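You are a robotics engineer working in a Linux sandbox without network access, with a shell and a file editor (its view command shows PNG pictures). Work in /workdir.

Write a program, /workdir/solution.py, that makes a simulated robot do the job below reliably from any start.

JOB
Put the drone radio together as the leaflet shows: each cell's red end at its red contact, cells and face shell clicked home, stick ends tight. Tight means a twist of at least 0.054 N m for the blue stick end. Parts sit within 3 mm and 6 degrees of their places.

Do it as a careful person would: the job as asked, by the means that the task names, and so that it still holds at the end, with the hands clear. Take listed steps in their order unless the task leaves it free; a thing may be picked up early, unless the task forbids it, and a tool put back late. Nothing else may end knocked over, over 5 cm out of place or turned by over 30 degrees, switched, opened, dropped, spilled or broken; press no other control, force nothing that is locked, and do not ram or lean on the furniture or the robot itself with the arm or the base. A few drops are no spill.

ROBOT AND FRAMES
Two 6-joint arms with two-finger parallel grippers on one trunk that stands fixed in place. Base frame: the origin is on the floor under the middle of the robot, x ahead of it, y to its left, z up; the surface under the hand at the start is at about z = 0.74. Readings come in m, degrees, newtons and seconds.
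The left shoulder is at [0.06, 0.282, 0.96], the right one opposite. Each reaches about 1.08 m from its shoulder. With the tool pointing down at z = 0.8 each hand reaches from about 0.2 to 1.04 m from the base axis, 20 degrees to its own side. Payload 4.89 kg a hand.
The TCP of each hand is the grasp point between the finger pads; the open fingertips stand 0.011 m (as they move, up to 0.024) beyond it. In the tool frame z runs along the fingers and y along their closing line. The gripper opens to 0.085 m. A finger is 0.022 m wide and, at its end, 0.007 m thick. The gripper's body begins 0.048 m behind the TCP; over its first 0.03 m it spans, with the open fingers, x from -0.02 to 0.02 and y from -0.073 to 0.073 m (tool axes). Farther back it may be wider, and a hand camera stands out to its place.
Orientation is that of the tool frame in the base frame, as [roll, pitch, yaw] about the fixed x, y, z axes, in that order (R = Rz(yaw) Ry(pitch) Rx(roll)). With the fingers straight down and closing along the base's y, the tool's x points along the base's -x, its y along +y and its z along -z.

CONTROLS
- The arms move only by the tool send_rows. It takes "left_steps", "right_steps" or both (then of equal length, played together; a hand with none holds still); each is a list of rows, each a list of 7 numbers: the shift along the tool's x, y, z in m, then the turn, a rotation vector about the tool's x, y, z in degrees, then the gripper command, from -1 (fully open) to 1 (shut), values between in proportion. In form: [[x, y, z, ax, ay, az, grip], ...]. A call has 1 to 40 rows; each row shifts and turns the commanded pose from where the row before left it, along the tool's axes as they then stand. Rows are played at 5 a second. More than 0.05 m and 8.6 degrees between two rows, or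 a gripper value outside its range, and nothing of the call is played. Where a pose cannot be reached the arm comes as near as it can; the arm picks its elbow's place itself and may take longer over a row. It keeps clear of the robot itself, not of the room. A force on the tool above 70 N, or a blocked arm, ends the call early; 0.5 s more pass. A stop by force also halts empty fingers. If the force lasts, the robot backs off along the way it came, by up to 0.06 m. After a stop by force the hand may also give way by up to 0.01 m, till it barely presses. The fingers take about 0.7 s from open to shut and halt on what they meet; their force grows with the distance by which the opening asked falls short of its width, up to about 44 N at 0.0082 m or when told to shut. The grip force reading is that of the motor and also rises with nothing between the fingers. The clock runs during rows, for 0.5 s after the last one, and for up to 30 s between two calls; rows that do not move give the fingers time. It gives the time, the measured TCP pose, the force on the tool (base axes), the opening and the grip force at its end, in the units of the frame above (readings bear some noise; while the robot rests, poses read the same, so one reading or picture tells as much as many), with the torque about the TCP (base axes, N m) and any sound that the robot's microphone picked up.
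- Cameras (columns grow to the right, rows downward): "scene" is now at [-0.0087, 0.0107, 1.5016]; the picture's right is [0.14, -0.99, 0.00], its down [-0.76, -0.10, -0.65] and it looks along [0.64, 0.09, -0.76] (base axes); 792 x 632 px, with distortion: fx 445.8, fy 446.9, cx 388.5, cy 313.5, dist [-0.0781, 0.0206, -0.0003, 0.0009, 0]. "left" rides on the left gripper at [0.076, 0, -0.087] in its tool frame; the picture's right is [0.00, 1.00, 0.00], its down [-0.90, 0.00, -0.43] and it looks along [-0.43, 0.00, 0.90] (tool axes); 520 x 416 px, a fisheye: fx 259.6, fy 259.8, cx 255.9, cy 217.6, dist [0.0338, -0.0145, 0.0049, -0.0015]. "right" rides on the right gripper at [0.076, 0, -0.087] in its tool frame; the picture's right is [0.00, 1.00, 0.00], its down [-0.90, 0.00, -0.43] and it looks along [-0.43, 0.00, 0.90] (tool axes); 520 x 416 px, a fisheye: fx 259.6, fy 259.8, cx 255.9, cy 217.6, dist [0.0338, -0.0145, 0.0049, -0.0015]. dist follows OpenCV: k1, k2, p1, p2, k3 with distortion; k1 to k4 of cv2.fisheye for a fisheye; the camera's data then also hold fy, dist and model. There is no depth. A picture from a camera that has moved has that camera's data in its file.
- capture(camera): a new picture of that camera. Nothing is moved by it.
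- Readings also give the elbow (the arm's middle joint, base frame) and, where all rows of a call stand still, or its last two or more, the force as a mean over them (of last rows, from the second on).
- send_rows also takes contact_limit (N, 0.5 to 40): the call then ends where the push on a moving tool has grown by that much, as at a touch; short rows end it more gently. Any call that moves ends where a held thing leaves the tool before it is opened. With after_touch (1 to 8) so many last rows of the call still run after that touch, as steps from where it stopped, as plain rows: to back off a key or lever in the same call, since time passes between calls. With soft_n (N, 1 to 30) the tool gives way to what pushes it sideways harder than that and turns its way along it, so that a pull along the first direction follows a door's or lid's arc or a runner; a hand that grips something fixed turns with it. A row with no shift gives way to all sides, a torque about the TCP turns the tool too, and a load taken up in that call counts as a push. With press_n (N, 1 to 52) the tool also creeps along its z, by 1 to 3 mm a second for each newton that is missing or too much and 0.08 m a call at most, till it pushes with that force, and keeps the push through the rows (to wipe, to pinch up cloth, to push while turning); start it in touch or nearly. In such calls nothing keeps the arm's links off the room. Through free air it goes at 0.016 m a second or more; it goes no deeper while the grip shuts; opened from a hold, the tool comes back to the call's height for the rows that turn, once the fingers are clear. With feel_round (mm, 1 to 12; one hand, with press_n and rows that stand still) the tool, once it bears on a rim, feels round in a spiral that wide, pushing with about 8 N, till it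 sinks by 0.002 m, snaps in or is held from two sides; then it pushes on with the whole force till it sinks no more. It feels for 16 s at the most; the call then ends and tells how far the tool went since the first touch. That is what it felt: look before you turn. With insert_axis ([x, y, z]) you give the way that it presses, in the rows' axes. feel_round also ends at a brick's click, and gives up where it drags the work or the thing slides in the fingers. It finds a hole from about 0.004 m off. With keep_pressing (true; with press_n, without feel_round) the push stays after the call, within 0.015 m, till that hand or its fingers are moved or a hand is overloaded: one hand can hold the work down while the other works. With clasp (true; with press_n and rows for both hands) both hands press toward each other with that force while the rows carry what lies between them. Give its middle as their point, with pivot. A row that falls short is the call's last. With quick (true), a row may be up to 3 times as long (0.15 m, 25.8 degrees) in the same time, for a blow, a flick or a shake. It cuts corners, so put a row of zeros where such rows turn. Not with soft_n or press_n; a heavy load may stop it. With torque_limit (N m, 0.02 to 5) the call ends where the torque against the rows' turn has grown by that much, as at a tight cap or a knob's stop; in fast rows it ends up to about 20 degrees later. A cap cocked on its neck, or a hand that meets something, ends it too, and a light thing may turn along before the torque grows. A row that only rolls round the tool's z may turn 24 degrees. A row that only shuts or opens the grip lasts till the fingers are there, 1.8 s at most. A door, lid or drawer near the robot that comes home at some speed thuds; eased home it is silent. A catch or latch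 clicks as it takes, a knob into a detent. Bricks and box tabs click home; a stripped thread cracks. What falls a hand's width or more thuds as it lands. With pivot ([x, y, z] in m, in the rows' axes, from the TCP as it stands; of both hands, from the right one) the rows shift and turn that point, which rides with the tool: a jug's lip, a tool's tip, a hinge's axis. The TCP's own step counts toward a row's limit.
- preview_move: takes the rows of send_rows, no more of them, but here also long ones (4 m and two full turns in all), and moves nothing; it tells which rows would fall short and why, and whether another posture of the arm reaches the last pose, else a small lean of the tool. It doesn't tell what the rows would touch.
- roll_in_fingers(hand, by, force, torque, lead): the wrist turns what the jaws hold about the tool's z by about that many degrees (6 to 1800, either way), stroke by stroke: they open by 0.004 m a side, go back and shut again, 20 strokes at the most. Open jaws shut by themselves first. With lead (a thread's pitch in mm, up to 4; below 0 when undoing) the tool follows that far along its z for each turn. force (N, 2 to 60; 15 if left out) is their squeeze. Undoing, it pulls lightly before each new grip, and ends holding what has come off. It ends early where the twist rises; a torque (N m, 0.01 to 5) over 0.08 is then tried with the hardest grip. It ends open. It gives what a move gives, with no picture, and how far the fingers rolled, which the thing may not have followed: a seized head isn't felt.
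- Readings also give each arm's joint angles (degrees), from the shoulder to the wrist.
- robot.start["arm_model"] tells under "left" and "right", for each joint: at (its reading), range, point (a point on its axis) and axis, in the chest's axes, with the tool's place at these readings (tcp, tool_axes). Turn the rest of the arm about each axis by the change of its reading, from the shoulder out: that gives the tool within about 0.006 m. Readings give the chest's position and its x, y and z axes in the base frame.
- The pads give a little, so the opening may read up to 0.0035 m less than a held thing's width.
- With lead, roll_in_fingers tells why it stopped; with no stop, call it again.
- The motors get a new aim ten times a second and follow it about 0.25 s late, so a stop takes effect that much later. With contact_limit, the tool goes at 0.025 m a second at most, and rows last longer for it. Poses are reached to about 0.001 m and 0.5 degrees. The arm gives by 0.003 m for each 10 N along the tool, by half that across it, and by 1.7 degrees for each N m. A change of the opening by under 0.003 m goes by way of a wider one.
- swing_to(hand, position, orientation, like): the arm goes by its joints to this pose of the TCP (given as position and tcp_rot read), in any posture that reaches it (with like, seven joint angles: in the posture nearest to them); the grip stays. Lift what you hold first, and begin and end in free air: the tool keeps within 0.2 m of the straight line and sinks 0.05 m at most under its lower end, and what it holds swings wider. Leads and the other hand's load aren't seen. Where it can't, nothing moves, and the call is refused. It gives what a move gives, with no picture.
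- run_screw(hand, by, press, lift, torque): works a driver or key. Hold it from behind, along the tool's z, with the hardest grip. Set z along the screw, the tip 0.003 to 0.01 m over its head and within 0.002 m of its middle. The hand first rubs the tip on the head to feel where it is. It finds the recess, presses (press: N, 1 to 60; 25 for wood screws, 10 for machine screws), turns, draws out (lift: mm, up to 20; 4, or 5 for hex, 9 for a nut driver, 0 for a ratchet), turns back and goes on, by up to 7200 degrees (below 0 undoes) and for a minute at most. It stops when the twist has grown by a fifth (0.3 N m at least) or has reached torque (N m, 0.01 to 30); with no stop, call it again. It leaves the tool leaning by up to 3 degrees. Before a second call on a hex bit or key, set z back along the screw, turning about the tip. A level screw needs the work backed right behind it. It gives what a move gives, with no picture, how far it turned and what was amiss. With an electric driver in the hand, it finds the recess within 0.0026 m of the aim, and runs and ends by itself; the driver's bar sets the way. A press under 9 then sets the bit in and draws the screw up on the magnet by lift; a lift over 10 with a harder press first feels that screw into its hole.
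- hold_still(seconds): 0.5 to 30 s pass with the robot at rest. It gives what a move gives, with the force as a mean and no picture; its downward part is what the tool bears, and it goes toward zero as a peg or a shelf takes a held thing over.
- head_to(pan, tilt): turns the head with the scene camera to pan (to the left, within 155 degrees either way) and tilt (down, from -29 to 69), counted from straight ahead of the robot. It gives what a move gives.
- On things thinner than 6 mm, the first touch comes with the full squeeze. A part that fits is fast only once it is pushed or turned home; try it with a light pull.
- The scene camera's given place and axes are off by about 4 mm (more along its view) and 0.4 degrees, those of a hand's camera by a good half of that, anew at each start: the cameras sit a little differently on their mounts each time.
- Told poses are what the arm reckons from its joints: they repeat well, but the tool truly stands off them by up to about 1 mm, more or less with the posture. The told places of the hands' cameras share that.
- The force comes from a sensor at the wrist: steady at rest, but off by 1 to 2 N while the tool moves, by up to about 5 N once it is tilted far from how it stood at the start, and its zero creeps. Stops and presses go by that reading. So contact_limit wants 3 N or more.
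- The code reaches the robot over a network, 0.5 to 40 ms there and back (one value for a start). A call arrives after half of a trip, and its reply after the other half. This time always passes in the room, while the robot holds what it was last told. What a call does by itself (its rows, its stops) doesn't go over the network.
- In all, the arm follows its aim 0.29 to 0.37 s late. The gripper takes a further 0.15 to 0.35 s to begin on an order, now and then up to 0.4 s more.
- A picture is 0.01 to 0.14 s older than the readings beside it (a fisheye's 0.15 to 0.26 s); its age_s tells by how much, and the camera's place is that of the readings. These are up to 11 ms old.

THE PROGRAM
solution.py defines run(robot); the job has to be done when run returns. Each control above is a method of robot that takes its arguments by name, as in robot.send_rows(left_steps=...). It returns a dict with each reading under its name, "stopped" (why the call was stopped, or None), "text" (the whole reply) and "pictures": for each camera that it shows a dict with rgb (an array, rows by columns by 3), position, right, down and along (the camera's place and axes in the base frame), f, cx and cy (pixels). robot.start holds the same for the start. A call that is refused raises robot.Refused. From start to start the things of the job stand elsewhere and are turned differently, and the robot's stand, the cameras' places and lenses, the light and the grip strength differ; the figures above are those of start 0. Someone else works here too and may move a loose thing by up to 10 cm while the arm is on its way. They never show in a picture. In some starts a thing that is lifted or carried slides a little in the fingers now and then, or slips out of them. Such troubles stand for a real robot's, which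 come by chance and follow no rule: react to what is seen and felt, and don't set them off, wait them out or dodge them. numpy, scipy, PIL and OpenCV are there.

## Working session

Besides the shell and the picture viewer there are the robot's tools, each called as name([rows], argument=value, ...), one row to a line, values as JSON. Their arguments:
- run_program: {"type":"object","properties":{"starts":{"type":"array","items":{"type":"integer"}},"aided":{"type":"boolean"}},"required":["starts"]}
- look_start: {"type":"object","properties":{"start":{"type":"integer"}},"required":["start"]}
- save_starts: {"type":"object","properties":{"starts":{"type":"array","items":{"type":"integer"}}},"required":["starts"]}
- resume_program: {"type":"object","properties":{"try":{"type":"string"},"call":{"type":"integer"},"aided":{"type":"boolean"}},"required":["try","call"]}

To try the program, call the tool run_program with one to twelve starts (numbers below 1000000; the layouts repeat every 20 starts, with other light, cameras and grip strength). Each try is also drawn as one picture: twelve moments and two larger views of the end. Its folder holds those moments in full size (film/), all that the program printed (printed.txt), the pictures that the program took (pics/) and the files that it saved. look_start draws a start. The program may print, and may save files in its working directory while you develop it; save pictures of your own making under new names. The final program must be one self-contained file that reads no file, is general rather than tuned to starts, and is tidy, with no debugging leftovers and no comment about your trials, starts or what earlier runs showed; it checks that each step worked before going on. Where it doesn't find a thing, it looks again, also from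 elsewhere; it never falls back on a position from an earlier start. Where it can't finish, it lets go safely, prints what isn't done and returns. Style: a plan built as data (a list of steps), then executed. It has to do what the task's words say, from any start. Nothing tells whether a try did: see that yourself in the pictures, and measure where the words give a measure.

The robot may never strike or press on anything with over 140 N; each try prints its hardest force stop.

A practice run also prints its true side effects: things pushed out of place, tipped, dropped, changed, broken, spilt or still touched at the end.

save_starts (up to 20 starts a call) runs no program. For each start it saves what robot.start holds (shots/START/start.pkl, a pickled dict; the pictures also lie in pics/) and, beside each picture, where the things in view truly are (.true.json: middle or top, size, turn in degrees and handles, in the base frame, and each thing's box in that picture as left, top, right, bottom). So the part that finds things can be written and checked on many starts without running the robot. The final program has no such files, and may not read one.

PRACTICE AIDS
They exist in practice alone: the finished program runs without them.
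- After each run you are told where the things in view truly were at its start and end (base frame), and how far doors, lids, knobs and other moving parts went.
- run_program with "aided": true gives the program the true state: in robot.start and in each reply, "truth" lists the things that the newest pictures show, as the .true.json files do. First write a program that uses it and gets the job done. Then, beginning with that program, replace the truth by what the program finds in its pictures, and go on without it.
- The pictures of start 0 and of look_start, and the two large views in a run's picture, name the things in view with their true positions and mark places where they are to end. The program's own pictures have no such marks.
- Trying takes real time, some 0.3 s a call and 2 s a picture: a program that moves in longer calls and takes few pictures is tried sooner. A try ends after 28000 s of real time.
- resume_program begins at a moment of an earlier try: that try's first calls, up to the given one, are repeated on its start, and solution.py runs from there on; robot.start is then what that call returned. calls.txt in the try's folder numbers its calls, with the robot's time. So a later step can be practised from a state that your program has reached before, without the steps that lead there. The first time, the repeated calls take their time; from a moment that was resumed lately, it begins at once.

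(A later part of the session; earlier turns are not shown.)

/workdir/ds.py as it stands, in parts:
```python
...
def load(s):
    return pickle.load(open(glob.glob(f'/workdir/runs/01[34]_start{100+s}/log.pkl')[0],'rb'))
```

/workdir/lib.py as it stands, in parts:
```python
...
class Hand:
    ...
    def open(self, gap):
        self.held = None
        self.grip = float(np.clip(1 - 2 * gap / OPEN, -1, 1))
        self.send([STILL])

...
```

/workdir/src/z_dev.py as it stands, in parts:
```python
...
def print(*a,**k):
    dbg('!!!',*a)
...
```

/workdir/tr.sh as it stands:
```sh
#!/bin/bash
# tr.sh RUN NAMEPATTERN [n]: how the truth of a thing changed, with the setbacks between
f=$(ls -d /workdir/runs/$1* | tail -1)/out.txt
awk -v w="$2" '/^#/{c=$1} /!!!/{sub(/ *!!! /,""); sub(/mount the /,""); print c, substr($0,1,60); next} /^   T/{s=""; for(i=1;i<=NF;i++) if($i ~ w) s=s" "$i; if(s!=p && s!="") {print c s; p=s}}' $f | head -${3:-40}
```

```bash
cd /workdir && grep -h 'snap' runs/026_start202/out.txt | cut -c1-260; grep -n '>>>' runs/026_start202/out.txt; ./tr.sh 026_start202 'shell' 30
```

```text
#41 t106 feel<insert<mount [15,12] l p[618.8,68.4,773.1] r[179.9,-0.3,-103.8] F[0.4,-0.6,0.4] Tz0.0 g17.7/43 heard: snap | stopped in row 13 (left hand): TOUCH
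#64 t144 feel<insert<mount [15,12] l p[638.7,146.8,772.7] r[179.9,-0.5,-104.0] F[0.8,-0.2,1.3] Tz0.01 g17.7/42 heard: snap | stopped in row 13 (left hand): TOUCH
#133 t265 feel<insert<mount [17,12] l p[659.6,99.2,799.9] r[179.9,0.4,165.8] F[1.1,-0.7,0.2] Tz-0.02 g11.9/42 heard: snap | stopped in row 16 (left hand): TOUCH
   twists [0.    0.053 0.078 0.085] heard: snap
82:   >>> first cell 0.87 [-0.5 -0.1  0.6] 1.1
122:   >>> second cell 0.8 [-0.1  0.2 -0.6] 0.6
162:   >>> first gimbal 0.88 [-0.3 -0.4  0.6] 0.1
202:   >>> second gimbal 0.88 [ 0.  -0.6  0.8] 0.2
241:   >>> face shell 0.83 [ 0.1  0.2 -0.5] 0.1
300:   >>> first stick end 0.99 [-0.3 -0.3 -0.6] 1.6
346:   >>> first stick end 0.98 [-0.1  0.  -0.7] 1.2
388:   >>> second stick end 0.95 [ 0.1 -0.2 -0.5] 2.0
428:   >>> second stick end 0.96 [ 0.2 -0.5 -0.5] 1.5
#3 shell[668,97,751]y-104t0 shell[631,301,757]y-2t0
#46 shell[669,98,751]y-104t0 shell[631,301,757]y-2t0
#69 shell[669,97,751]y-104t0 shell[631,301,757]y-2t0
#129 shell[669,97,751]y-104t0 shell[626,-36,821]y-104t0
#131 shell[669,97,751]y-104t0 shell[659,100,796]y-104t0
#138 shell[669,97,751]y-104t0 shell[659,99,771]y-104t0
#172 shell[670,97,751]y-104t0 shell[660,100,771]y-104t0
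#235 shell[670,98,751]y-104t0 shell[660,100,771]y-104t0
#269 shell[669,97,751]y-105t0 shell[659,100,771]y-105t0
#272 The radio is together.
```

```bash
cd /workdir && grep -v '^   T' runs/026_start206/out.txt | grep -B32 -A22 'not home' | grep -v 'capture\|move<travel<go' | cut -c1-250; ./tr.sh 026_start206 'cell' 30
```

```text
   sight cell 2  0.86 [561, 201, 749] [0.67, -0.74, -0.01] ; 0.10 [595, 163, 747] [-0.68, 0.73, 0.06] ; 0.06 [600, 194, 750] [-0.87, -0.5, -0.03]
   grasp 1.1 [561.1, 200.9, 765.8] [-132.0, -0.4, -179.6] h-48 [18.  32.   3.9]
   fit rate cell 1 [560.9, 201.1, 748.5] [0.665, -0.746, -0.01] d [-0.1, 0.0, -0.0] 0.3deg q0.98
#55 t125 open<pick<mount [1] l p[561.4,200.8,830.9] r[-179.7,-0.7,131.9] F[-0.26,-0.32,-0.02] Tz0.0 g32.6/0 
#56 t126 move<pick<mount [5] l p[561.6,200.7,815.3] r[-179.7,-0.7,131.9] F[-0.03,0.14,0.1] Tz0.02 g32.6/0 
#57 t130 feel<pick<mount [12,4] l p[561.4,200.8,765.6] r[-179.7,-0.7,131.9] F[-0.5,0.02,0.25] Tz0.03 g32.6/0 
#58 t131 open<shut<pick [1] l p[561.4,200.8,765.6] r[-179.7,-0.6,131.9] F[-0.75,0.27,0.38] Tz0.03 g18.1/40 
   held 0.75 [0.4, 0.7, -1.2] [-0.0, 1.1, -0.0]
   fit measure_radio back 1 [734.2, 82.2, 740.0] [8.8, -0.0, -0.0] d [0.6, 0.5, 0.0] 0.4deg q0.58
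   held 0.78 [0.4, 0.1, -0.8] [-0.1, 0.7, -0.0]
   fit measure_radio back 1 [733.9, 81.9, 740.0] [8.4, -0.0, -0.0] d [-0.4, -0.3, -0.0] 0.4deg q0.65
#63 t139 move<insert<mount [5] l p[700.6,45.5,787.7] r[-180.0,1.5,-171.0] F[-0.57,-0.02,-0.17] Tz0.01 g18.1/40 
#64 t141 feel<insert<mount [14,12] l p[700.0,44.9,777.6] r[179.9,1.8,-171.0] F[-0.4,0.7,1.0] Tz0.0 g17.8/40 stopped in row 9 (left hand): TOUCH
#65 t143 insert<mount<carry_out [5,12] l p[700.2,44.7,777.5] r[179.9,1.8,-171.0] F[-2.9,1.43,9.47] Tz0.06 g17.8/40 
#66 t160 insert<mount<carry_out [5,12,3] l p[700.2,41.8,777.7] r[179.8,1.8,-170.8] F[-0.62,0.17,7.64] Tz0.06 g17.8/40 the left tool went since the first touch: [0.0,-0.0027,0.0]
#67 t162 feel<insert<mount [9,19.200000000000003] l p[700.0,41.9,774.7] r[179.8,1.4,-171.1] F[-1.0,0.3,0.7] Tz0.0 g17.8/40 stopped in row 8 (left hand): TOUCH
#68 t163 open<let_go<release [1] l p[701.2,41.9,775.0] r[179.8,1.4,-171.1] F[-0.79,0.22,0.26] Tz0.0 g25.9/0 
#69 t165 move<let_go<release [8] l p[699.9,41.9,845.8] r[179.9,1.5,-171.1] F[-0.78,0.35,-0.47] Tz0.0 g25.9/0 
#70 t167 open<let_go<release [1] l p[699.9,41.9,845.8] r[179.9,1.5,-171.1] F[-0.7,0.06,-0.42] Tz0.0 g85.1/0 
   fit measure_radio back 2 [736.0, 79.0, 740.0] [8.8, -0.0, -0.0] d [2.2, -3.0, 0.0] 0.4deg q0.71
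   fit rate cell 2 [700.6, 42.5, 760.6] [0.986, 0.138, 0.091] d [-0.6, 0.2, 3.6] 5.2deg q0.91
   >>> second cell 0.89 [-0.6  0.3  3.6] 5.2
   !!! mount the second cell: it is not home
   fit measure_radio back 2 [736.3, 79.0, 740.0] [8.8, -0.0, -0.0] d [0.2, 0.0, 0.0] 0.0deg q0.72
   fit rate cell 2 [700.9, 42.5, 760.7] [0.983, 0.143, 0.114] d [-0.6, 0.2, 3.7] 6.6deg q0.94
   >>> second cell 0.91 [-0.5  0.3  3.7] 6.6
   sight cell 2  0.83 [701, 42, 761] [0.98, 0.15, 0.13] ; 0.10 [738, 69, 750] [-0.29, -0.9, 0.34] ; 0.08 [738, 22, 757] [-0.35, 0.92, 0.15]
   grasp 3.0 [698.7, 41.9, 777.5] [171.3, 7.6, -178.8] h9 [18. 23.  4.]
   fit rate cell 1 [700.7, 42.2, 760.5] [0.98, 0.147, 0.133] d [-0.2, -0.0, 0.0] 0.1deg q0.82
#85 t185 open<pick<mount [1] l p[689.9,40.6,841.6] r[179.9,7.4,-171.4] F[-0.91,0.15,-0.18] Tz-0.02 g23.3/0 
#86 t186 move<pick<mount [5] l p[692.1,41.1,826.5] r[179.9,7.4,-171.4] F[-0.79,0.03,0.09] Tz0.0 g23.3/0 
#87 t190 feel<pick<mount [12,4] l p[698.4,42.6,776.9] r[-180.0,7.4,-171.4] F[-0.66,0.63,0.0] Tz0.0 g23.3/0 
#88 t191 open<shut<pick [1] l p[698.4,42.6,777.0] r[179.9,7.4,-171.4] F[-0.86,0.5,0.04] Tz-0.01 g17.8/40 
#89 t193 move<insert<mount [6] l p[701.9,43.0,777.2] r[180.0,0.0,-171.4] F[-1.2,-0.77,-0.16] Tz-0.03 g17.8/40 heard: snap
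#90 t194 feel<insert<mount [8,12] l p[702.1,42.9,773.8] r[180.0,-0.2,-171.4] F[-0.2,0.5,1.2] Tz0.02 g17.8/40 stopped in row 6 (left hand): TOUCH
#3 cell[560,201,749]y-48t0 cell[548,-7,757]y-90t3
#37 cell[560,201,749]y-48t0 cell[776,57,814]y8t2
#39 cell[560,201,749]y-48t0 cell[776,56,774]y8t3
#46 cell[560,201,749]y-48t0 cell[777,57,758]y8t3
#60 cell[698,45,814]y9t2 cell[777,57,758]y8t3
#62 cell[701,45,774]y9t2 cell[777,57,758]y8t3
#72 cell[701,42,760]y9t9 cell[780,54,758]y9t3
#74 second cell: it is not home
#95 cell[702,43,757]y9t4 cell[781,55,758]y9t3
#118 cell[701,43,757]y9t4 cell[781,54,758]y9t3
#164 cell[702,42,757]y9t4 cell[781,54,758]y9t3
#188 cell[703,42,757]y8t5 cell[782,54,758]y8t3
#222 cell[703,43,757]y8t5 cell[782,54,758]y8t3
#247 cell[702,44,757]y8t5 cell[781,54,758]y8t3
#281 cell[702,44,757]y7t6 cell[781,54,758]y7t3
#284 The radio is together.
```

```bash
cd /workdir && grep -v '^   T' runs/026_start211/out.txt | grep -B22 -A3 'not home' | grep -v 'capture\|move<travel<go' | cut -c1-250; ./tr.sh 026_start211 'gimbal' 12; echo; grep -v '^   T' runs/026_start207/out.txt | grep  'roll_in\|twists' | cut -c1-420;  ./tr.sh 026_start207 'shell|end' 30 | tail -12
```

```text
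#80 t169 feel<pick<mount [12,4] l p[693.6,-160.4,771.3] r[-179.8,0.1,-152.4] F[0.01,-0.14,0.24] Tz0.0 g54.4/0 
#81 t171 open<shut<pick [1] l p[693.6,-160.4,771.3] r[-179.8,0.1,-152.7] F[0.09,0.03,0.39] Tz0.01 g40.0/22 
   held 0.53 [0.2, 0.5, -0.4] [-0.0, -0.7, 0.2]
   fit measure_radio back 1 [726.8, 110.8, 740.0] [8.3, -0.0, -0.0] d [-0.1, 0.1, 0.0] 0.0deg q0.81
   held 0.72 [-0.1, 0.0, 0.1] [-0.0, -0.1, -0.0]
   fit measure_radio back 1 [726.5, 110.8, 740.0] [8.2, -0.0, -0.0] d [-0.2, 0.1, 0.0] 0.0deg q0.79
#86 t180 move<insert<mount [5] l p[770.6,139.1,787.4] r[-179.7,-0.9,-171.8] F[0.21,0.12,-0.29] Tz0.0 g40.0/22 
#87 t182 feel<insert<mount [13,8] l p[770.8,139.1,775.5] r[-179.7,-0.8,-171.8] F[-0.1,0.1,1.8] Tz0.0 g40.0/22 stopped in row 10 (left hand): TOUCH
#88 t183 open<let_go<release [1] l p[770.8,139.1,775.5] r[-179.7,-0.9,-171.8] F[0.15,0.11,0.94] Tz0.0 g48.0/0 
#89 t186 move<let_go<release [8] l p[771.6,138.8,845.1] r[-179.7,-0.8,-171.8] F[0.27,0.15,0.12] Tz-0.01 g48.0/0 
#90 t187 open<let_go<release [1] l p[771.6,138.7,845.1] r[-179.7,-0.8,-171.8] F[0.3,0.07,-0.08] Tz-0.01 g85.1/0 
   fit measure_radio back 2 [726.9, 110.8, 740.0] [8.3, -0.0, -0.0] d [0.3, -0.0, 0.0] 0.0deg q0.79
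   fit rate gimbal 2 [769.2, 139.0, 746.2] [8.3, 0.8, -0.6] d [-2.0, -0.5, 1.7] 1.1deg q1.00
   >>> first gimbal 0.87 [-2.  -0.2  1.7] 1.1
   !!! mount the first gimbal: it is not home
#3 gimbal[570,-138,762]y-85t0 gimbal[694,-160,762]y-153t0
#83 gimbal[570,-138,762]y-85t0 gimbal[771,139,797]y-172t0
#85 gimbal[570,-138,762]y-85t0 gimbal[771,139,781]y-172t1
#92 gimbal[570,-138,762]y-85t0 gimbal[771,139,766]y-172t0
#94 first gimbal: it is not home
#110 gimbal[676,125,829]y-82t0 gimbal[771,139,766]y-172t0
#112 gimbal[676,125,781]y-82t1 gimbal[771,139,766]y-172t0
#119 gimbal[676,125,766]y-82t0 gimbal[771,139,766]y-172t0
#142 gimbal[677,124,766]y-82t0 gimbal[771,138,766]y-172t0
#167 gimbal[677,124,766]y-82t0 gimbal[772,138,766]y-172t0
#211 gimbal[676,125,766]y-82t0 gimbal[771,139,766]y-173t0
#283 gimbal[676,125,766]y-83t0 gimbal[771,138,766]y-173t0

#168 t386 tighten<carry_out<run roll_in_fingers['left',720,0.7,15,0.05] l p[587.6,119.1,808.5] r[-180.0,0.1,179.6] F[0.4,-0.02,0.2] Tz-0.02 g21.6/0 fingers rolled: 720.0 | strokes: 6
#172 t441 tighten<carry_out<run roll_in_fingers['left',720,0.7,15,0.05] l p[587.0,119.8,807.6] r[179.9,0.0,68.8] F[0.02,-0.15,0.04] Tz-0.01 g21.6/0 fingers rolled: 653.0 | strokes: 6 | stopped: the twist at the wrist rose to the torque asked for
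   twists [0.    0.025 0.078 0.06  0.062 0.075 0.068] 
#246 t590 tighten<carry_out<run roll_in_fingers['left',720,0.7,15,0.05] l p[594.6,214.1,808.8] r[-179.8,0.2,-179.6] F[0.32,0.3,0.43] Tz-0.02 g21.6/0 fingers rolled: 720.0 | strokes: 6
#250 t652 tighten<carry_out<run roll_in_fingers['left',720,0.7,15,0.05] l p[592.6,214.4,807.9] r[179.8,-0.3,-173.2] F[0.7,-0.07,-0.02] Tz-0.02 g21.6/0 fingers rolled: 700.0 | strokes: 7 | stopped: the twist at the wrist rose to the torque asked for
   twists [0.    0.038 0.05  0.053 0.055 0.042 0.035 0.038 0.045 0.015 0.055 0.055] 
#317 t729 tighten<carry_out<run roll_in_fingers['left',720,0.7,15,0.05] l p[594.5,214.9,808.6] r[-180.0,0.3,175.5] F[1.01,-0.33,-0.52] Tz-0.02 g21.6/0 fingers rolled: 1.0 | strokes: 2 | stopped: the twist at the wrist rose to the torque asked for
   twists [0.    0.058 0.08  0.062 0.055 0.055 0.062 0.082 0.04  0.045 0.078 0.08 ] 
#129 shell[580,168,751]y-94t0 shell[431,177,792]y-94t1 end[537,51,749]y-145t0 end[538,-45,749]y34t0
#131 shell[580,168,751]y-94t0 shell[569,169,795]y-94t1 end[537,51,749]y-145t0 end[538,-45,749]y34t0
#138 shell[579,168,751]y-94t0 shell[569,169,771]y-94t0 end[537,51,749]y-145t0 end[538,-45,749]y34t0
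#152 shell[579,168,751]y-94t0 shell[569,169,771]y-94t0 end[588,119,813]y-149t1 end[538,-45,749]y34t0
#154 shell[579,168,751]y-94t0 shell[569,169,771]y-94t0 end[588,119,804]y-149t1 end[538,-45,749]y34t0
#162 shell[579,168,751]y-94t0 shell[569,169,771]y-94t0 end[588,119,793]y-150t0 end[538,-45,749]y34t0
#216 shell[579,168,751]y-94t0 shell[568,169,771]y-94t0 end[587,119,790]y-142t0 end[538,-45,749]y34t0
#230 shell[579,168,751]y-94t0 shell[568,169,771]y-94t0 end[587,119,790]y-142t0 end[595,215,814]y30t1
#232 shell[579,168,751]y-94t0 shell[568,169,771]y-94t0 end[587,119,790]y-142t0 end[595,214,803]y30t1
#240 shell[579,168,751]y-94t0 shell[569,169,771]y-94t0 end[587,119,790]y-142t0 end[595,215,793]y30t0
#386 shell[578,168,751]y-95t0 shell[568,169,771]y-95t0 end[585,119,790]y-142t0 end[594,215,790]y35t0
#389 The radio is together.
```

```bash
cd /workdir && for s in 200 203; do grep -v '^   T' runs/026_start$s/out.txt | grep -B9 -A1 'missed' | grep -v 'capture\|move<travel<go' | cut -c1-200; ./tr.sh 026_start$s 'cell' 8; done; grep -v '^   T' runs/026_start210/out.txt | grep -B9 -A1 'met some\|afresh' | grep -v 'capture\|move<travel<go' | cut -c1-200; ./tr.sh 026_start210 'cell' 12
```

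```text
   sight cell 2  0.85 [596, -32, 748] [0.3, -0.95, -0.02] ; 0.11 [611, -81, 747] [-0.29, 0.96, 0.06] ; 0.02 [580, -72, 747] [0.81, 0.56, 0.19]
   grasp 1.6 [595.9, -32.4, 765.8] [72.4, -0.3, -179.2] h108 [18.  32.   3.7]
   fit rate cell 1 [595.3, -31.7, 748.3] [0.299, -0.954, -0.015] d [-0.5, 0.4, -0.0] 0.3deg q0.99
#55 t130 open<pick<mount [1] l p[596.2,-33.7,830.6] r[-179.9,0.6,-72.6] F[0.14,0.12,0.01] Tz0.02 g31.5/0 
#56 t132 move<pick<mount [5] l p[595.7,-32.6,815.9] r[-179.9,0.6,-72.6] F[0.25,0.32,-0.01] Tz0.01 g31.5/0 
#57 t135 feel<pick<mount [12,4] l p[595.8,-31.9,766.1] r[-179.9,0.6,-72.6] F[0.22,0.14,-0.16] Tz0.01 g31.5/0 
#58 t137 open<shut<pick [1] l p[595.8,-32.0,766.1] r[-179.9,0.6,-72.6] F[0.25,0.1,-0.15] Tz0.01 g0.0/22 
   !!! mount the second cell: the fingers missed the cell
#59 t138 open<let_go<free_hands [1] l p[595.8,-32.0,766.1] r[-179.9,0.6,-72.6] F[0.08,0.14,-0.13] Tz0.01 g8.1/0 
#3 cell[517,72,757]y82t3 cell[596,-33,749]y-73t0
#37 cell[620,133,785]y-178t2 cell[596,-33,749]y-73t0
#39 cell[619,133,775]y-177t2 cell[596,-33,749]y-73t0
#46 cell[620,133,757]y-177t2 cell[596,-33,749]y-73t0
#58 second cell: the fingers missed the cell
#63 cell[620,133,757]y-177t2 cell[579,-103,749]y29t18
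#81 cell[620,133,757]y-177t2 cell[700,136,815]y-178t20
#83 cell[620,133,757]y-177t2 cell[700,137,776]y-177t20
   sight cell 2  0.87 [531, 243, 748] [0.96, 0.27, -0.02] ; 0.07 [572, 228, 745] [-0.51, 0.86, -0.03] ; 0.07 [576, 269, 749] [-0.68, -0.72, -0.15]
   grasp 1.5 [530.7, 243.4, 765.9] [164.0, -1.0, 179.7] h16 [18.  32.   3.3]
   fit rate cell 1 [530.2, 243.5, 748.0] [0.96, 0.279, -0.018] d [-0.2, 0.2, 0.0] 0.3deg q0.97
#55 t128 open<pick<mount [1] l p[532.6,243.8,830.8] r[179.9,-1.1,-163.7] F[0.29,0.3,0.51] Tz-0.01 g32.0/0 
#56 t129 move<pick<mount [5] l p[531.6,243.9,816.3] r[179.9,-1.1,-163.7] F[0.22,0.4,0.23] Tz0.0 g32.0/0 
#57 t133 feel<pick<mount [13,4] l p[531.0,243.0,765.9] r[179.9,-1.1,-163.7] F[-0.09,0.15,0.4] Tz0.01 g32.0/0 
#58 t134 open<shut<pick [1] l p[531.0,243.1,765.9] r[-179.8,-1.1,-163.7] F[-0.11,0.22,0.29] Tz0.0 g0.0/33 
   !!! mount the second cell: the fingers missed the cell
#59 t135 open<let_go<free_hands [1] l p[531.0,243.1,765.9] r[-179.8,-1.1,-163.7] F[-0.33,0.41,0.32] Tz0.0 g8.0/0 
#3 cell[530,243,749]y16t0 cell[509,-26,751]y-14t11
#37 cell[530,243,749]y16t0 cell[680,-20,782]y-65t10
#39 cell[530,243,749]y16t0 cell[681,-19,774]y-65t10
#46 cell[530,243,749]y16t0 cell[680,-19,757]y-65t10
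#58 second cell: the fingers missed the cell
#63 cell[574,204,749]y115t107 cell[680,-19,757]y-65t10
#81 cell[645,55,785]y-65t106 cell[680,-19,757]y-65t10
#83 cell[647,54,775]y-65t106 cell[680,-19,757]y-65t10
   sight cell 2  0.85 [543, 74, 751] [0.94, 0.31, -0.1] ; 0.07 [589, 102, 749] [-0.63, -0.76, -0.15] ; 0.02 [572, 108, 744] [-0.08, -0.99, 0.15]
   grasp 2.0 [544.6, 74.5, 768.3] [161.6, -5.7, 178.1] h18 [18. 32.  4.]
   fit rate cell 1 [542.7, 74.2, 751.2] [0.944, 0.315, -0.104] d [-0.2, 0.2, -0.0] 0.2deg q0.97
#32 t85 open<pick<mount [1] l p[551.8,76.7,833.2] r[180.0,-5.9,-161.8] F[-0.38,-0.8,0.22] Tz0.02 g31.7/0 
#33 t87 move<pick<mount [5] l p[549.4,76.5,818.0] r[-180.0,-5.9,-161.3] F[-1.14,-1.0,0.28] Tz0.0 g31.7/0 
#34 t89 feel<pick<mount [13,4] l p[545.7,75.8,780.0] r[179.9,-5.9,-161.3] F[-0.1,-0.3,1.5] Tz0.01 g31.7/0 stopped in row 11 (left hand): TOUCH
   !!! mount the first cell: the fingers met something
#35 t91 move<let_go<free_hands [7] l p[548.2,76.4,845.2] r[-180.0,-5.9,-161.3] F[-0.43,-0.23,-0.54] Tz-0.02 g31.7/0 
--
   grasp 20.1 [543.5, 74.4, 763.4] [-108.3, -6.2, 178.0] h-72 [65.  79.   3.2]
   fit rate cell 1 [542.6, 74.3, 752.3] [0.944, 0.308, -0.114] d [0.2, 0.3, -0.0] 0.1deg q0.97
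#47 t114 open<pick<mount [1] l p[550.8,76.6,828.5] r[-173.4,-0.2,108.2] F[-1.21,-0.48,-0.03] Tz0.01 g79.2/0 
#48 t115 move<pick<mount [5] l p[548.7,77.3,812.6] r[-173.3,0.3,108.2] F[-0.17,0.15,-0.1] Tz0.03 g79.2/0 
#49 t118 feel<pick<mount [13,4] l p[543.9,74.9,765.3] r[-173.3,0.3,108.2] F[-1.35,0.99,4.87] Tz0.05 g79.2/0 stopped in row 13 (left hand): TOUCH
#50 t120 move<pick<mount [5] l p[544.1,74.9,766.6] r[-173.3,0.3,108.2] F[-1.47,-0.2,-0.31] Tz0.03 g79.2/0 
#51 t122 open<shut<pick [1] l p[543.7,74.3,769.7] r[-173.0,0.3,108.0] F[-2.86,-0.93,5.38] Tz0.01 g65.3/38 
   !!! mount the first cell: the cell has to be taken afresh
#3 cell[543,73,752]y18t10 cell[441,-7,749]y-75t0
#34 first cell: the fingers met something
#51 first cell: the cell has to be taken afresh
#58 cell[481,-192,749]y135t3 cell[441,-7,749]y-75t0
#72 cell[481,-192,749]y135t3 cell[626,28,815]y-90t2
#74 cell[481,-192,749]y135t3 cell[625,28,774]y-90t1
#81 cell[481,-192,749]y135t3 cell[626,28,757]y-90t1
#95 cell[626,107,785]y-90t2 cell[626,28,757]y-90t1
#97 cell[625,108,775]y-90t2 cell[626,28,757]y-90t1
#104 cell[626,107,757]y-90t2 cell[626,27,757]y-90t1
#196 cell[627,107,757]y-90t2 cell[627,27,757]y-90t1
#235 cell[628,107,757]y-90t3 cell[628,27,757]y-90t1
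```

```bash
cd /workdir && cat > /tmp/c2.py <<'EOF'
import pickle,sys,numpy as np
st,L=pickle.load(open('/workdir/runs/026_start207/log.pkl','rb'))
for i in (166,167,171,175,176,177,180,200,215,216):
    n,k,r=L[i-1]; print(i,n,[x for x in r if not x.startswith(('left','right'))],r.get('left_grasp_force'),[t for t in r.get('truth') or [] if 'stick end' in t['name']][:1])
EOF
python /tmp/c2.py; grep -v '^   T' runs/026_start207/out.txt | sed -n '/^#250 /,/^#275 /p' | cut -c1-170; grep -h '>>> .* gimbal' runs/026*/out.txt | awk '{printf "%s|",substr($0,index($0,"gimbal")+7)}'
```

```text
166 send_rows ['stopped', 'text', 'time', 'chest position', 'chest axes', 'head pan, tilt', 'truth', 'pictures'] 0.0 [{'name': 'blue stick end', 'centre': [0.588, 0.119, 0.793], 'size': [0.014, 0.014, 0.018], 'yaw': -150.0, 'tilt': 0, 'foot_top_z': [0.784, 0.802]}]
167 send_rows ['stopped', 'text', 'time', 'chest position', 'chest axes', 'head pan, tilt', 'truth', 'pictures'] 0.0 [{'name': 'blue stick end', 'centre': [0.588, 0.119, 0.793], 'size': [0.014, 0.014, 0.018], 'yaw': -150.0, 'tilt': 0, 'foot_top_z': [0.784, 0.802]}]
171 send_rows ['stopped', 'text', 'time', 'chest position', 'chest axes', 'head pan, tilt', 'truth', 'pictures'] 0.0 [{'name': 'blue stick end', 'centre': [0.588, 0.119, 0.791], 'size': [0.014, 0.014, 0.018], 'yaw': -150.0, 'tilt': 0, 'foot_top_z': [0.782, 0.8]}]
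175 send_rows ['stopped', 'text', 'time', 'chest position', 'chest axes', 'head pan, tilt', 'truth', 'pictures'] 0.1 [{'name': 'blue stick end', 'centre': [0.587, 0.119, 0.79], 'size': [0.014, 0.014, 0.018], 'yaw': -139.0, 'tilt': 0, 'foot_top_z': [0.781, 0.799]}]
176 send_rows ['stopped', 'text', 'time', 'chest position', 'chest axes', 'head pan, tilt', 'truth', 'pictures'] 18.9 [{'name': 'blue stick end', 'centre': [0.587, 0.119, 0.79], 'size': [0.014, 0.014, 0.018], 'yaw': -139.0, 'tilt': 0, 'foot_top_z': [0.781, 0.799]}]
177 send_rows ['stopped', 'text', 'time', 'chest position', 'chest axes', 'head pan, tilt', 'stopped in row 4 (left hand)', 'truth', 'pictures'] 20.4 [{'name': 'blue stick end', 'centre': [0.587, 0.119, 0.79], 'size': [0.014, 0.014, 0.018], 'yaw': -139.0, 'tilt': 0, 'foot_top_z': [0.781, 0.799]}]
180 send_rows ['stopped', 'text', 'time', 'chest position', 'chest axes', 'head pan, tilt', 'truth', 'pictures'] 19.9 [{'name': 'blue stick end', 'centre': [0.587, 0.119, 0.79], 'size': [0.014, 0.014, 0.018], 'yaw': -139.0, 'tilt': 0, 'foot_top_z': [0.781, 0.799]}]
200 send_rows ['stopped', 'text', 'time', 'chest position', 'chest axes', 'head pan, tilt', 'truth', 'pictures'] 20.1 [{'name': 'blue stick end', 'centre': [0.587, 0.119, 0.79], 'size': [0.014, 0.014, 0.018], 'yaw': -142.0, 'tilt': 0, 'foot_top_z': [0.781, 0.799]}]
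215 send_rows ['stopped', 'text', 'time', 'chest position', 'chest axes', 'head pan, tilt', 'truth', 'pictures'] 0.0 [{'name': 'blue stick end', 'centre': [0.587, 0.119, 0.79], 'size': [0.014, 0.014, 0.018], 'yaw': -142.0, 'tilt': 0, 'foot_top_z': [0.781, 0.799]}]
216 capture ['stopped', 'text', 'taken', 'truth', 'pictures'] None [{'name': 'blue stick end', 'centre': [0.587, 0.119, 0.79], 'size': [0.014, 0.014, 0.018], 'yaw': -142.0, 'tilt': 0, 'foot_top_z': [0.781, 0.799]}]
#250 t652 tighten<carry_out<run roll_in_fingers['left',720,0.7,15,0.05] l p[592.6,214.4,807.9] r[179.8,-0.3,-173.2] F[0.7,-0.07,-0.02] Tz-0.02 g21.6/0 fingers rolled: 700
#251 t653 open<tighten<carry_out [1] l p[592.6,214.4,807.9] r[179.8,-0.3,-173.2] F[0.59,-0.13,0.07] Tz-0.03 g25.5/0 
#252 t655 move<tighten<carry_out [5] l p[594.8,214.8,811.1] r[179.7,0.2,-179.7] F[0.11,-0.08,-0.31] Tz-0.03 g25.5/0 
#253 t657 move<bears_twist<tighten [5] l p[594.7,214.8,810.0] r[179.7,0.2,-179.7] F[0.43,0.28,0.01] Tz-0.04 g25.5/0 
#254 t658 open<shut<bears_twist [1] l p[594.7,214.8,810.0] r[179.7,0.2,-179.7] F[0.35,0.11,-0.23] Tz-0.03 g14.0/20 
#255 t659 feel<bears_twist<tighten [4,4] l p[594.7,214.5,809.8] r[179.7,0.2,-179.7] F[-0.19,-0.31,4.48] Tz-0.01 g14.0/20 stopped in row 4 (left hand): TOUCH
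#256 t660 mean_torque<bears_twist<tighten [1] l p[594.7,214.5,809.8] r[179.7,0.2,-179.7] F[0.89,-0.2,-0.37] Tz0.0 g14.0/20 
#257 t661 mean_torque<bears_twist<tighten [1] l p[594.7,214.5,809.8] r[179.7,0.2,-179.7] F[0.85,-0.25,-0.46] Tz-0.01 g14.0/20 
#258 t662 mean_torque<bears_twist<tighten [1] l p[594.7,214.5,809.8] r[179.7,0.2,-179.7] F[0.96,-0.33,-0.55] Tz0.0 g14.0/20 
#259 t663 mean_torque<bears_twist<tighten [1] l p[594.7,214.5,809.8] r[179.7,0.2,-179.7] F[0.99,-0.31,-0.6] Tz-0.01 g14.0/19 
#260 t664 bears_twist<tighten<carry_out [1] l p[594.8,214.3,809.9] r[179.8,0.2,177.9] F[1.6,-1.2,0.3] Tz0.05 g14.0/20 
#261 t665 mean_torque<bears_twist<tighten [1] l p[594.8,214.3,809.9] r[179.8,0.2,177.8] F[1.29,-1.22,0.33] Tz0.04 g14.0/19 
#262 t666 mean_torque<bears_twist<tighten [1] l p[594.8,214.3,809.9] r[179.8,0.2,177.8] F[1.38,-1.22,0.17] Tz0.04 g14.0/20 
#263 t667 mean_torque<bears_twist<tighten [1] l p[594.8,214.3,809.9] r[179.8,0.2,177.8] F[1.25,-0.99,0.03] Tz0.03 g14.0/20 
#264 t668 mean_torque<bears_twist<tighten [1] l p[594.8,214.3,809.9] r[179.8,0.2,177.8] F[1.32,-0.88,0.05] Tz0.02 g14.0/20 
#265 t668 bears_twist<tighten<carry_out [1] l p[594.8,214.3,809.9] r[179.8,0.2,175.4] F[0.9,-1.0,-0.1] Tz0.05 g14.0/20 
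#266 t669 mean_torque<bears_twist<tighten [1] l p[594.8,214.3,809.9] r[179.8,0.2,175.4] F[0.59,-0.88,-0.27] Tz0.06 g14.0/19 
#267 t670 mean_torque<bears_twist<tighten [1] l p[594.8,214.3,809.9] r[179.8,0.3,175.4] F[0.74,-0.89,-0.28] Tz0.04 g14.0/19 
#268 t671 mean_torque<bears_twist<tighten [1] l p[594.8,214.3,809.9] r[179.8,0.2,175.4] F[0.61,-0.77,-0.22] Tz0.04 g14.0/20 
#269 t672 mean_torque<bears_twist<tighten [1] l p[594.8,214.3,809.9] r[179.8,0.3,175.4] F[0.67,-0.82,-0.17] Tz0.04 g14.0/20 
#270 t673 bears_twist<tighten<carry_out [1] l p[594.8,214.3,809.8] r[179.9,0.3,172.9] F[0.7,-0.7,-0.7] Tz0.04 g14.0/20 
#271 t674 mean_torque<bears_twist<tighten [1] l p[594.8,214.3,809.7] r[179.9,0.3,172.9] F[0.58,-0.38,-0.45] Tz0.05 g14.0/20 
#272 t675 mean_torque<bears_twist<tighten [1] l p[594.8,214.3,809.7] r[179.8,0.3,172.9] F[0.69,-0.38,-0.31] Tz0.05 g14.0/19 
#273 t676 mean_torque<bears_twist<tighten [1] l p[594.8,214.3,809.7] r[179.8,0.3,172.9] F[0.77,-0.31,-0.34] Tz0.05 g14.0/20 
#274 t677 mean_torque<bears_twist<tighten [1] l p[594.8,214.3,809.7] r[179.8,0.3,172.9] F[0.8,-0.43,-0.54] Tz0.04 g14.0/20 
#275 t678 bears_twist<tighten<carry_out [1] l p[594.8,214.3,809.7] r[179.9,0.3,170.4] F[1.0,0.0,0.0] Tz0.06 g14.0/20 
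0.89 [-0.3  0.7 -0.7] 0.6|0.9 [-0.3  0.3  0.1] 0.1|0.79 [-0.1 -0.1  0.2] 0.1|0.92 [ 0.3 -0.6  0.7] 0.3|0.88 [-0.3 -0.4  0.6] 0.1|0.88 [ 0.  -0.6  0.8] 0.2|0.91 [ 0.4  0.2 -0.1] 0.4|0.91 [-0.2 -0.6  0.5] 0.3|0.92 [-0.  -0.2  0.6] 0.0|0.86 [ 0.3 -0.5  0.6] 0.5|0.86 [-0.2 -0.6  0.9] 0.2|0.91 [ 0.   0.3 -0.1] 0.4|0.87 [-0.2 -0.2  0.2] 0.6|0.87 [-0.7 -0.3  0.8] 1.2|0.79 [0.2 0.  0.1] 0.4|0.91 [ 0.2 -0.8  1.1] 0.5|0.05 [-3.7  2.5  0.3] 1.5|0.9 [ 0.2 -0.6  0.7] 0.2|0.89 [ 0.7 -1.6  1.8] 1.1|0.88 [ 0.1  0.5 -0.2] 0.5|0.9 [-0.1  0.3 -0.3] 0.4|0.76 [ 0.4 -0.   0. ] 0.1|0.92 [-0.  -0.6  0.7] 0.4|0.87 [-2.  -0.2  1.7] 1.1|0.87 [-0.2 -0.2  0. ] 0.3|0.89 [ 0.  -0.3 -0.1] 0.5|
```

```bash
cd /workdir && cat > /tmp/c3.py <<'EOF'
import pickle,sys,numpy as np,glob,re
for d in sorted(glob.glob('/workdir/runs/%s*'%sys.argv[1])):
    st,L=pickle.load(open(d+'/log.pkl','rb'))
    lines=open(d+'/out.txt').read().split('\n')
    who={int(m[1]):m[2] for l in lines if (m:=re.match(r'#(\d+) t\d+ (\S+)',l))}
    def rel(i,xy):
        T=L[i-1][2].get('truth') or []
        e=[t for t in T if 'stick end' in t['name'] and np.linalg.norm(np.array(t['centre'][:2])-xy)<0.01]
        s=[t for t in T if 'face shell' in t['name']]
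        return (e[0]['yaw']-s[0]['yaw']) if e and s else np.nan
    i=1; n=len(L); last=None
    while i<=n:
        if L[i-1][0]=='roll_in_fingers':
            xy=np.array(L[i-1][2]['left_position'][:2])
            if last is None or np.linalg.norm(last-xy)>0.02: y0=rel(i-1,xy); last=xy
            if 'twist' in L[i-1][2]['text']:
                j=i+1
                while 'bears_twist' not in who.get(j,''): j+=1
                a=(rel(j,xy)-y0+180)%360-180; tq=[];ys=[]; k=j
                while 'bears_twist' in who.get(k,''):
                    if who[k].startswith('mean_torque'): tq.append(L[k-1][2]['left_ft_torque'][2]); ys.append((rel(k,xy)-y0+180)%360-180); F=L[k-1][2]['left_grasp_force']
                    k+=1
                tq=np.array(tq).reshape(-1,4).mean(1); ys=np.array(ys)[::4]
                print(d[-3:],'F%.0f'%F,'after roll',a,'|',' '.join('%d:%.0f'%(y,1000*(t-tq[0])) for y,t in zip(ys,tq)),'| end',(rel(k+1,xy)-y0+180)%360-180,'zero %.0f'%(1000*tq[0]))
        i+=1
EOF
python /tmp/c3.py 026
```

```text
200 F28 after roll 11.0 | 11:0 9:10 6:80 4:90 | end 4.0 zero -10
200 F28 after roll 9.0 | 9:0 7:30 4:80 2:92 | end 2.0 zero -2
201 F24 after roll 12.0 | 11:0 9:70 6:80 | end 7.0 zero -5
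201 F24 after roll 7.0 | 5:0 4:65 4:65 3:82 0:92 | end 1.0 zero 5
202 F41 after roll 11.0 | 11:0 8:53 6:78 4:85 | end 4.0 zero -10
202 F42 after roll 9.0 | 9:0 6:70 4:90 | end 4.0 zero -23
203 F43 after roll 11.0 | 10:0 8:72 5:88 | end 5.0 zero -12
203 F43 after roll 12.0 | 11:0 9:70 6:92 | end 7.0 zero -18
204 F31 after roll 10.0 | 9:0 7:70 4:80 | end 5.0 zero -8
204 F31 after roll 6.0 | 6:0 4:68 1:90 | end 2.0 zero -5
205 F24 after roll 1.0 | 1:0 -1:67 -2:78 | end -2.0 zero -12
205 F23 after roll 12.0 | 12:0 9:75 7:67 | end 7.0 zero -12
206 F40 after roll 8.0 | 8:0 5:97 3:95 | end 3.0 zero 23
206 F40 after roll 13.0 | 12:0 10:73 8:95 | end 9.0 zero 12
207 F20 after roll 11.0 | 11:0 9:25 8:78 8:60 8:62 8:75 8:68 | end 8.0 zero -25
207 F20 after roll 8.0 | 8:0 6:38 6:50 6:53 6:55 6:42 6:35 7:38 7:45 7:15 6:55 6:55 | end 9.0 zero -5
207 F20 after roll 9.0 | 9:0 6:58 6:80 6:62 6:55 6:55 6:62 6:82 6:40 6:45 6:78 6:80 | end 6.0 zero -30
208 F25 after roll 10.0 | 9:0 6:70 5:68 | end 5.0 zero 5
208 F25 after roll 6.0 | 5:0 3:80 0:60 -1:85 -1:73 | end -1.0 zero -5
209 F32 after roll 11.0 | 10:0 8:65 5:68 4:73 | end 4.0 zero 12
209 F32 after roll 6.0 | 6:0 4:28 2:82 1:80 | end 1.0 zero 2
210 F37 after roll 12.0 | 11:0 9:38 7:77 4:90 | end 5.0 zero 8
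210 F36 after roll 10.0 | 10:0 8:78 5:82 | end 6.0 zero 2
211 F22 after roll 8.0 | 7:0 6:65 6:65 6:80 4:70 | end 5.0 zero -10
211 F22 after roll 12.0 | 12:0 10:50 9:60 8:65 8:70 6:72 | end 6.0 zero -10
```

```bash
cd /workdir && for d in runs/026*; do echo -n "${d: -3} cal "; grep 'fit calibrate' $d/out.txt | sed 's/.*q//' | tr '\n' ' '; echo -n " radio "; grep 'fit measure_radio' $d/out.txt | sed 's/.*q0*//' | tr '\n' ' '; echo; echo -n "      held ";  grep '^   held' $d/out.txt | awk '{printf "%s ",substr($2,2)}'; echo -n " sight "; grep '^   sight .* 2 ' $d/out.txt | sed 's/^   sight [a-z ]* 2 //; s/fallen/F/' | awk '{printf "%s ",($1=="F")?"F"$2:substr($1,2)}'; echo; done
```

```text
200 cal 0.82 0.92  radio .79 .75 .81 .65 .83 .80 .81 .80 .90 .83 .88 .84 .92 .85 1.00 1.00 .99 .99 1.00 .99 .98 1.00 1.00 
      held .79 .8 .83 .91 .75 .74 .53 .64 .62 .74 .97 .98 .97 .97  sight .89 .85 .90 .85 .72 .86 .73 .90 .91 
201 cal 0.91  radio .89 .86 .87 .94 .93 .90 .81 .81 .86 .87 .85 .87 .83 .99 1.00 .98 .99 .99 1.00 .99 .99 1.00 
      held .79 .76 .93 .89 .7 .73 .71 .72 .63 .81 .95 .96 .97 .98  sight .83 .90 .71 .70 .71 .89 .90 
202 cal 0.89 1.00  radio .95 .90 .91 .93 .92 .88 .81 .80 .84 .86 .84 .85 .78 1.00 1.00 1.00 1.00 .99 1.00 .99 1.00 1.00 
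      held .77 .78 .85 .86 .61 .62 .48 .65 .57 .78 .94 .99 .88 .88  sight .89 .84 .77 .69 .71 .91 .88 
203 cal 0.85 0.90  radio .56 .59 .85 .69 .88 .90 .87 .94 .90 .87 .95 .92 .90 .97 1.00 .99 .99 .98 1.00 .98 .99 .98 .99 
      held .69 .66 .7 .68 .62 .67 .66 .67 .59 .79 .85 .87 .91 .95  sight .83 .87 .85 .88 .73 .75 .73 .91 .91 
204 cal 0.85  radio .73 .70 .85 .88 .87 .86 .92 .90 .87 .92 .90 .85 .32 .87 .93 .99 1.00 1.00 .99 .99 1.00 1.00 .98 .99 
      held .74 .72 .78 .77 .73 .76 .74 .76 .65 .8 .95 .86 .97 .94  sight .80 .91 .63 .75 .81 .82 .79 .77 .90 .93 
205 cal 0.91  radio .87 .89 .96 .95 .93 .94 .88 .86 .89 .90 .89 .90 .87 1.00 1.00 1.00 .99 1.00 .98 .99 .99 .98 
      held .82 .8 .85 .85 .64 .69 .66 .72 .6 .84 .77 .94 .93 .94  sight .87 .89 .79 .76 .75 .89 .89 
206 cal 0.85  radio .95 .91 .81 .58 .65 .71 .72 .77 .76 .73 .78 .90 .71 .78 .80 1.00 .99 .99 .99 1.00 1.00 1.00 .97 .94 
      held .79 .76 .75 .78 .78 .78 .79 .74 .6 .8 .79 .83 .69 .78  sight .86 .86 .83 .66 .72 .77 .88 .88 
207 cal 0.95  radio .92 .87 .95 .95 .95 .95 .91 .89 .92 .94 .91 .91 .90 1.00 1.00 1.00 1.00 1.00 1.00 1.00 .99 1.00 
      held .85 .85 .89 .88 .71 .75 .73 .75 .6 .78 .96 .96 .97 .97  sight .84 .91 .77 .78 .80 .92 .92 
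208 cal 0.88  radio .75 .69 .86 .84 .80 .84 .77 .83 .81 .83 .86 .84 .81 .90 1.00 1.00 .98 1.00 1.00 1.00 .99 .99 .98 
      held .71 .68 .72 .72 .6 .61 .68 .68 .61 .8 .8 .96 .83 .91  sight .82 .87 .67 .76 .68 .72 .75 .88 .90 
209 cal 0.88  radio .87 .88 .84 .93 .92 .85 .84 .84 .83 .89 .86 .83 .83 1.00 1.00 1.00 .99 .99 .98 .98 .99 .97 
      held .77 .78 .88 .88 .68 .75 .72 .75 .67 .8 .91 .95 .91 .91  sight .80 .77 .01 F0.20 .74 .75 .58 .82 .88 
210 cal 0.93 1.00  radio .72 .73 .88 .84 .93 .96 .94 .94 .88 .87 .91 .90 .89 .92 .95 1.00 1.00 .99 1.00 1.00 .98 .98 .99 .99 
      held .78 .78 .85 .87 .62 .65 .74 .74 .65 .82 .95 .96 .98 .98  sight .85 .85 .86 .86 .76 .76 .78 .92 .92 
211 cal 0.87  radio .96 .92 .81 .66 .63 .82 .81 .79 .79 .83 .83 .70 .83 .80 1.00 1.00 1.00 .98 .98 1.00 1.00 .97 .97 
      held .83 .78 .83 .81 .53 .72 .69 .7 .61 .69 .96 .88 .78 .95  sight .89 .84 .68 .71 .72 .83 .88 
```

```bash
cd /workdir && cat dv.py st.py cr.py | head -80; grep -n 'capture' runs/026_start203/out.txt | sed -n '13,20p'
```

```text
from lib import *
import pickle
from vz import show,gam
np.set_printoptions(precision=2,suppress=True,linewidth=200)
NOM=frame((0.0756,0,-0.0872),Rotation.from_matrix(np.column_stack([[0,1,0],[-0.9028,0,-0.430],[-0.430,0,0.9028]])).as_matrix())
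def mkview(l,cam):
    p=l['pic']; bl=[]
    if l['cam']!='scene':
        bl=[Body(gripper_model(l['state'][l['cam']+'_finger_gap']),camera_pose(p)@inverse(NOM))]
    return View(p,cam,bl)
def draw(view,bodies,others=(),k=4,half=None,reach=2,g=0.7):
    e=trace(view,bodies,others,reach); uv=view.project(e.points)
    c=np.round(view.project(apply(bodies[0].pose,bodies[0].model.middle))).astype(int)
    h=half or int(np.abs(uv-c).max()+6)
    im=np.clip(view.image,0,255).astype(np.uint8); im=cv2.copyMakeBorder(im,h,h,h,h,0)[c[1]:c[1]+2*h,c[0]:c[0]+2*h]
    im=gam(cv2.resize(im,None,fx=k,fy=k,interpolation=cv2.INTER_CUBIC),g)
    m=misses(view,e)
    for p,w,d in zip(uv,e.weights,m):
        q=np.round((p-c+h+0.5)*k-0.5).astype(int); cv2.circle(im,tuple(map(int,q)),1,(255,255,0) if w>0.5 and abs(d)<0.5 else (255,0,255) if w>0.5 else (0,255,255),-1)
    return im
def ps(T):
    return f"{np.round(T[:3,3]*1000,2)} {np.round(Rotation.from_matrix(T[:3,:3]).as_euler('xyz',degrees=True),2)}"
import sys,re; sys.path.insert(0,'/workdir')
from lg import *
def stations(n):
    out=[];k=None;radio=None
    for l in open(glob.glob(f'/workdir/runs/{n}*')[-1]+'/out.txt'):
        if 'open<shut<pick' in l:
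            g=float(re.search(r' g([\d.]+)/',l)[1]); k={14:ENDS,40:GIMBALS}.get(round(g/2)*2); H=[]
        elif 'capture left look<look_from<take_stock' in l and k: H.append([int(l.split()[0][1:])])
        elif 'fit measure_radio back 1' in l and k and H:
            m=re.findall(r'\[(.*?)\]',l); H[-1].append(frame(np.array(eval(m[0]))/1000,turn('z',eval(m[1])[0])))
        elif '>>>' in l and k and len(H)==2: out.append((k,l.split()[1],H)); k=None
        elif '!!!' in l: k=None
    return out
def firstradio(n):
    for l in open(glob.glob(f'/workdir/runs/{n}*')[-1]+'/out.txt'):
        if 'fit calibrate' in l:
            m=re.findall(r'\[(.*?)\]',l); return (*np.array(eval(m[0]))[:2]/1000,eval(m[1])[0])
if __name__=='__main__':
  ims=[]
  for n in ('022_start126','022_start129','022_start131','022_start132'):
    L,P,V,cam,R=prep(n,firstradio(n))
    for k,which,H in stations(n):
        if k is not GIMBALS: continue
        mounted=[(BACK_SHELL,I)]+[(s.kind.model,s.seat) for s in PLAN[:2+(which=='second')]]
        t0=frame((0,0,fingertip_depth(0.04)-k.depth+k.pinch),turn('x',180))
        for i,Rr in H:
            v=V[i]; B=[Body(m,Rr@p) for m,p in mounted]; s=''
            for o in ((),B):
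                r,p=rate(k,v.tool@t0,[v],o,(2,.5,2,.5,4,.5),v.tool[:3,:3]); s+='  %.2f %s'%(r,ps(inverse(v.tool)@p@inverse(t0)))
            print(n[-3:],i,s)
            if len(ims)<4: ims.append(draw(v,[Body(k.model,p)],B,k=3,half=85,g=0.55))
  sheet(ims,'a')
import sys,re; sys.path.insert(0,'/workdir')
from st import *
def crop(v,p,h=32,k=5,g=0.7):
    c=np.round(v.project(np.array(p))).astype(int); im=gam(np.clip(v.image,0,255).astype(np.uint8),g)
    return cv2.resize(cv2.copyMakeBorder(im,h,h,h,h,0)[c[1]:c[1]+2*h,c[0]:c[0]+2*h],None,fx=k,fy=k,interpolation=cv2.INTER_CUBIC)
if __name__=='__main__':
  n='025_start139'; L,P,V,cam,R=prep(n,firstradio(n)); ids=[i for i in sorted(V) if 284<i<297]; print(ids)
  ims=[crop(V[i],(0.491,0.057,0.747)) for i in ids[-4:]]
  n='025_start150'; L,P,V,cam,R=prep(n,firstradio(n))
  ims+=[crop(V[i],(0.614,0.188,0.76),h=53,k=3) for i in (231,233,235,237)]
  sheet(ims,'a',4)
44:#27 capture left look<look_from<look_twice
47:#29 capture left look<look_from<look_twice
52:#31 capture left look<look_from<pick
60:#37 capture left look<look_from<bring
65:#39 capture left look<look_from<bring
75:#46 capture left look<look_from<look_twice
78:#48 capture left look<look_from<look_twice
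84:#50 capture left look<look_from<look_twice
```

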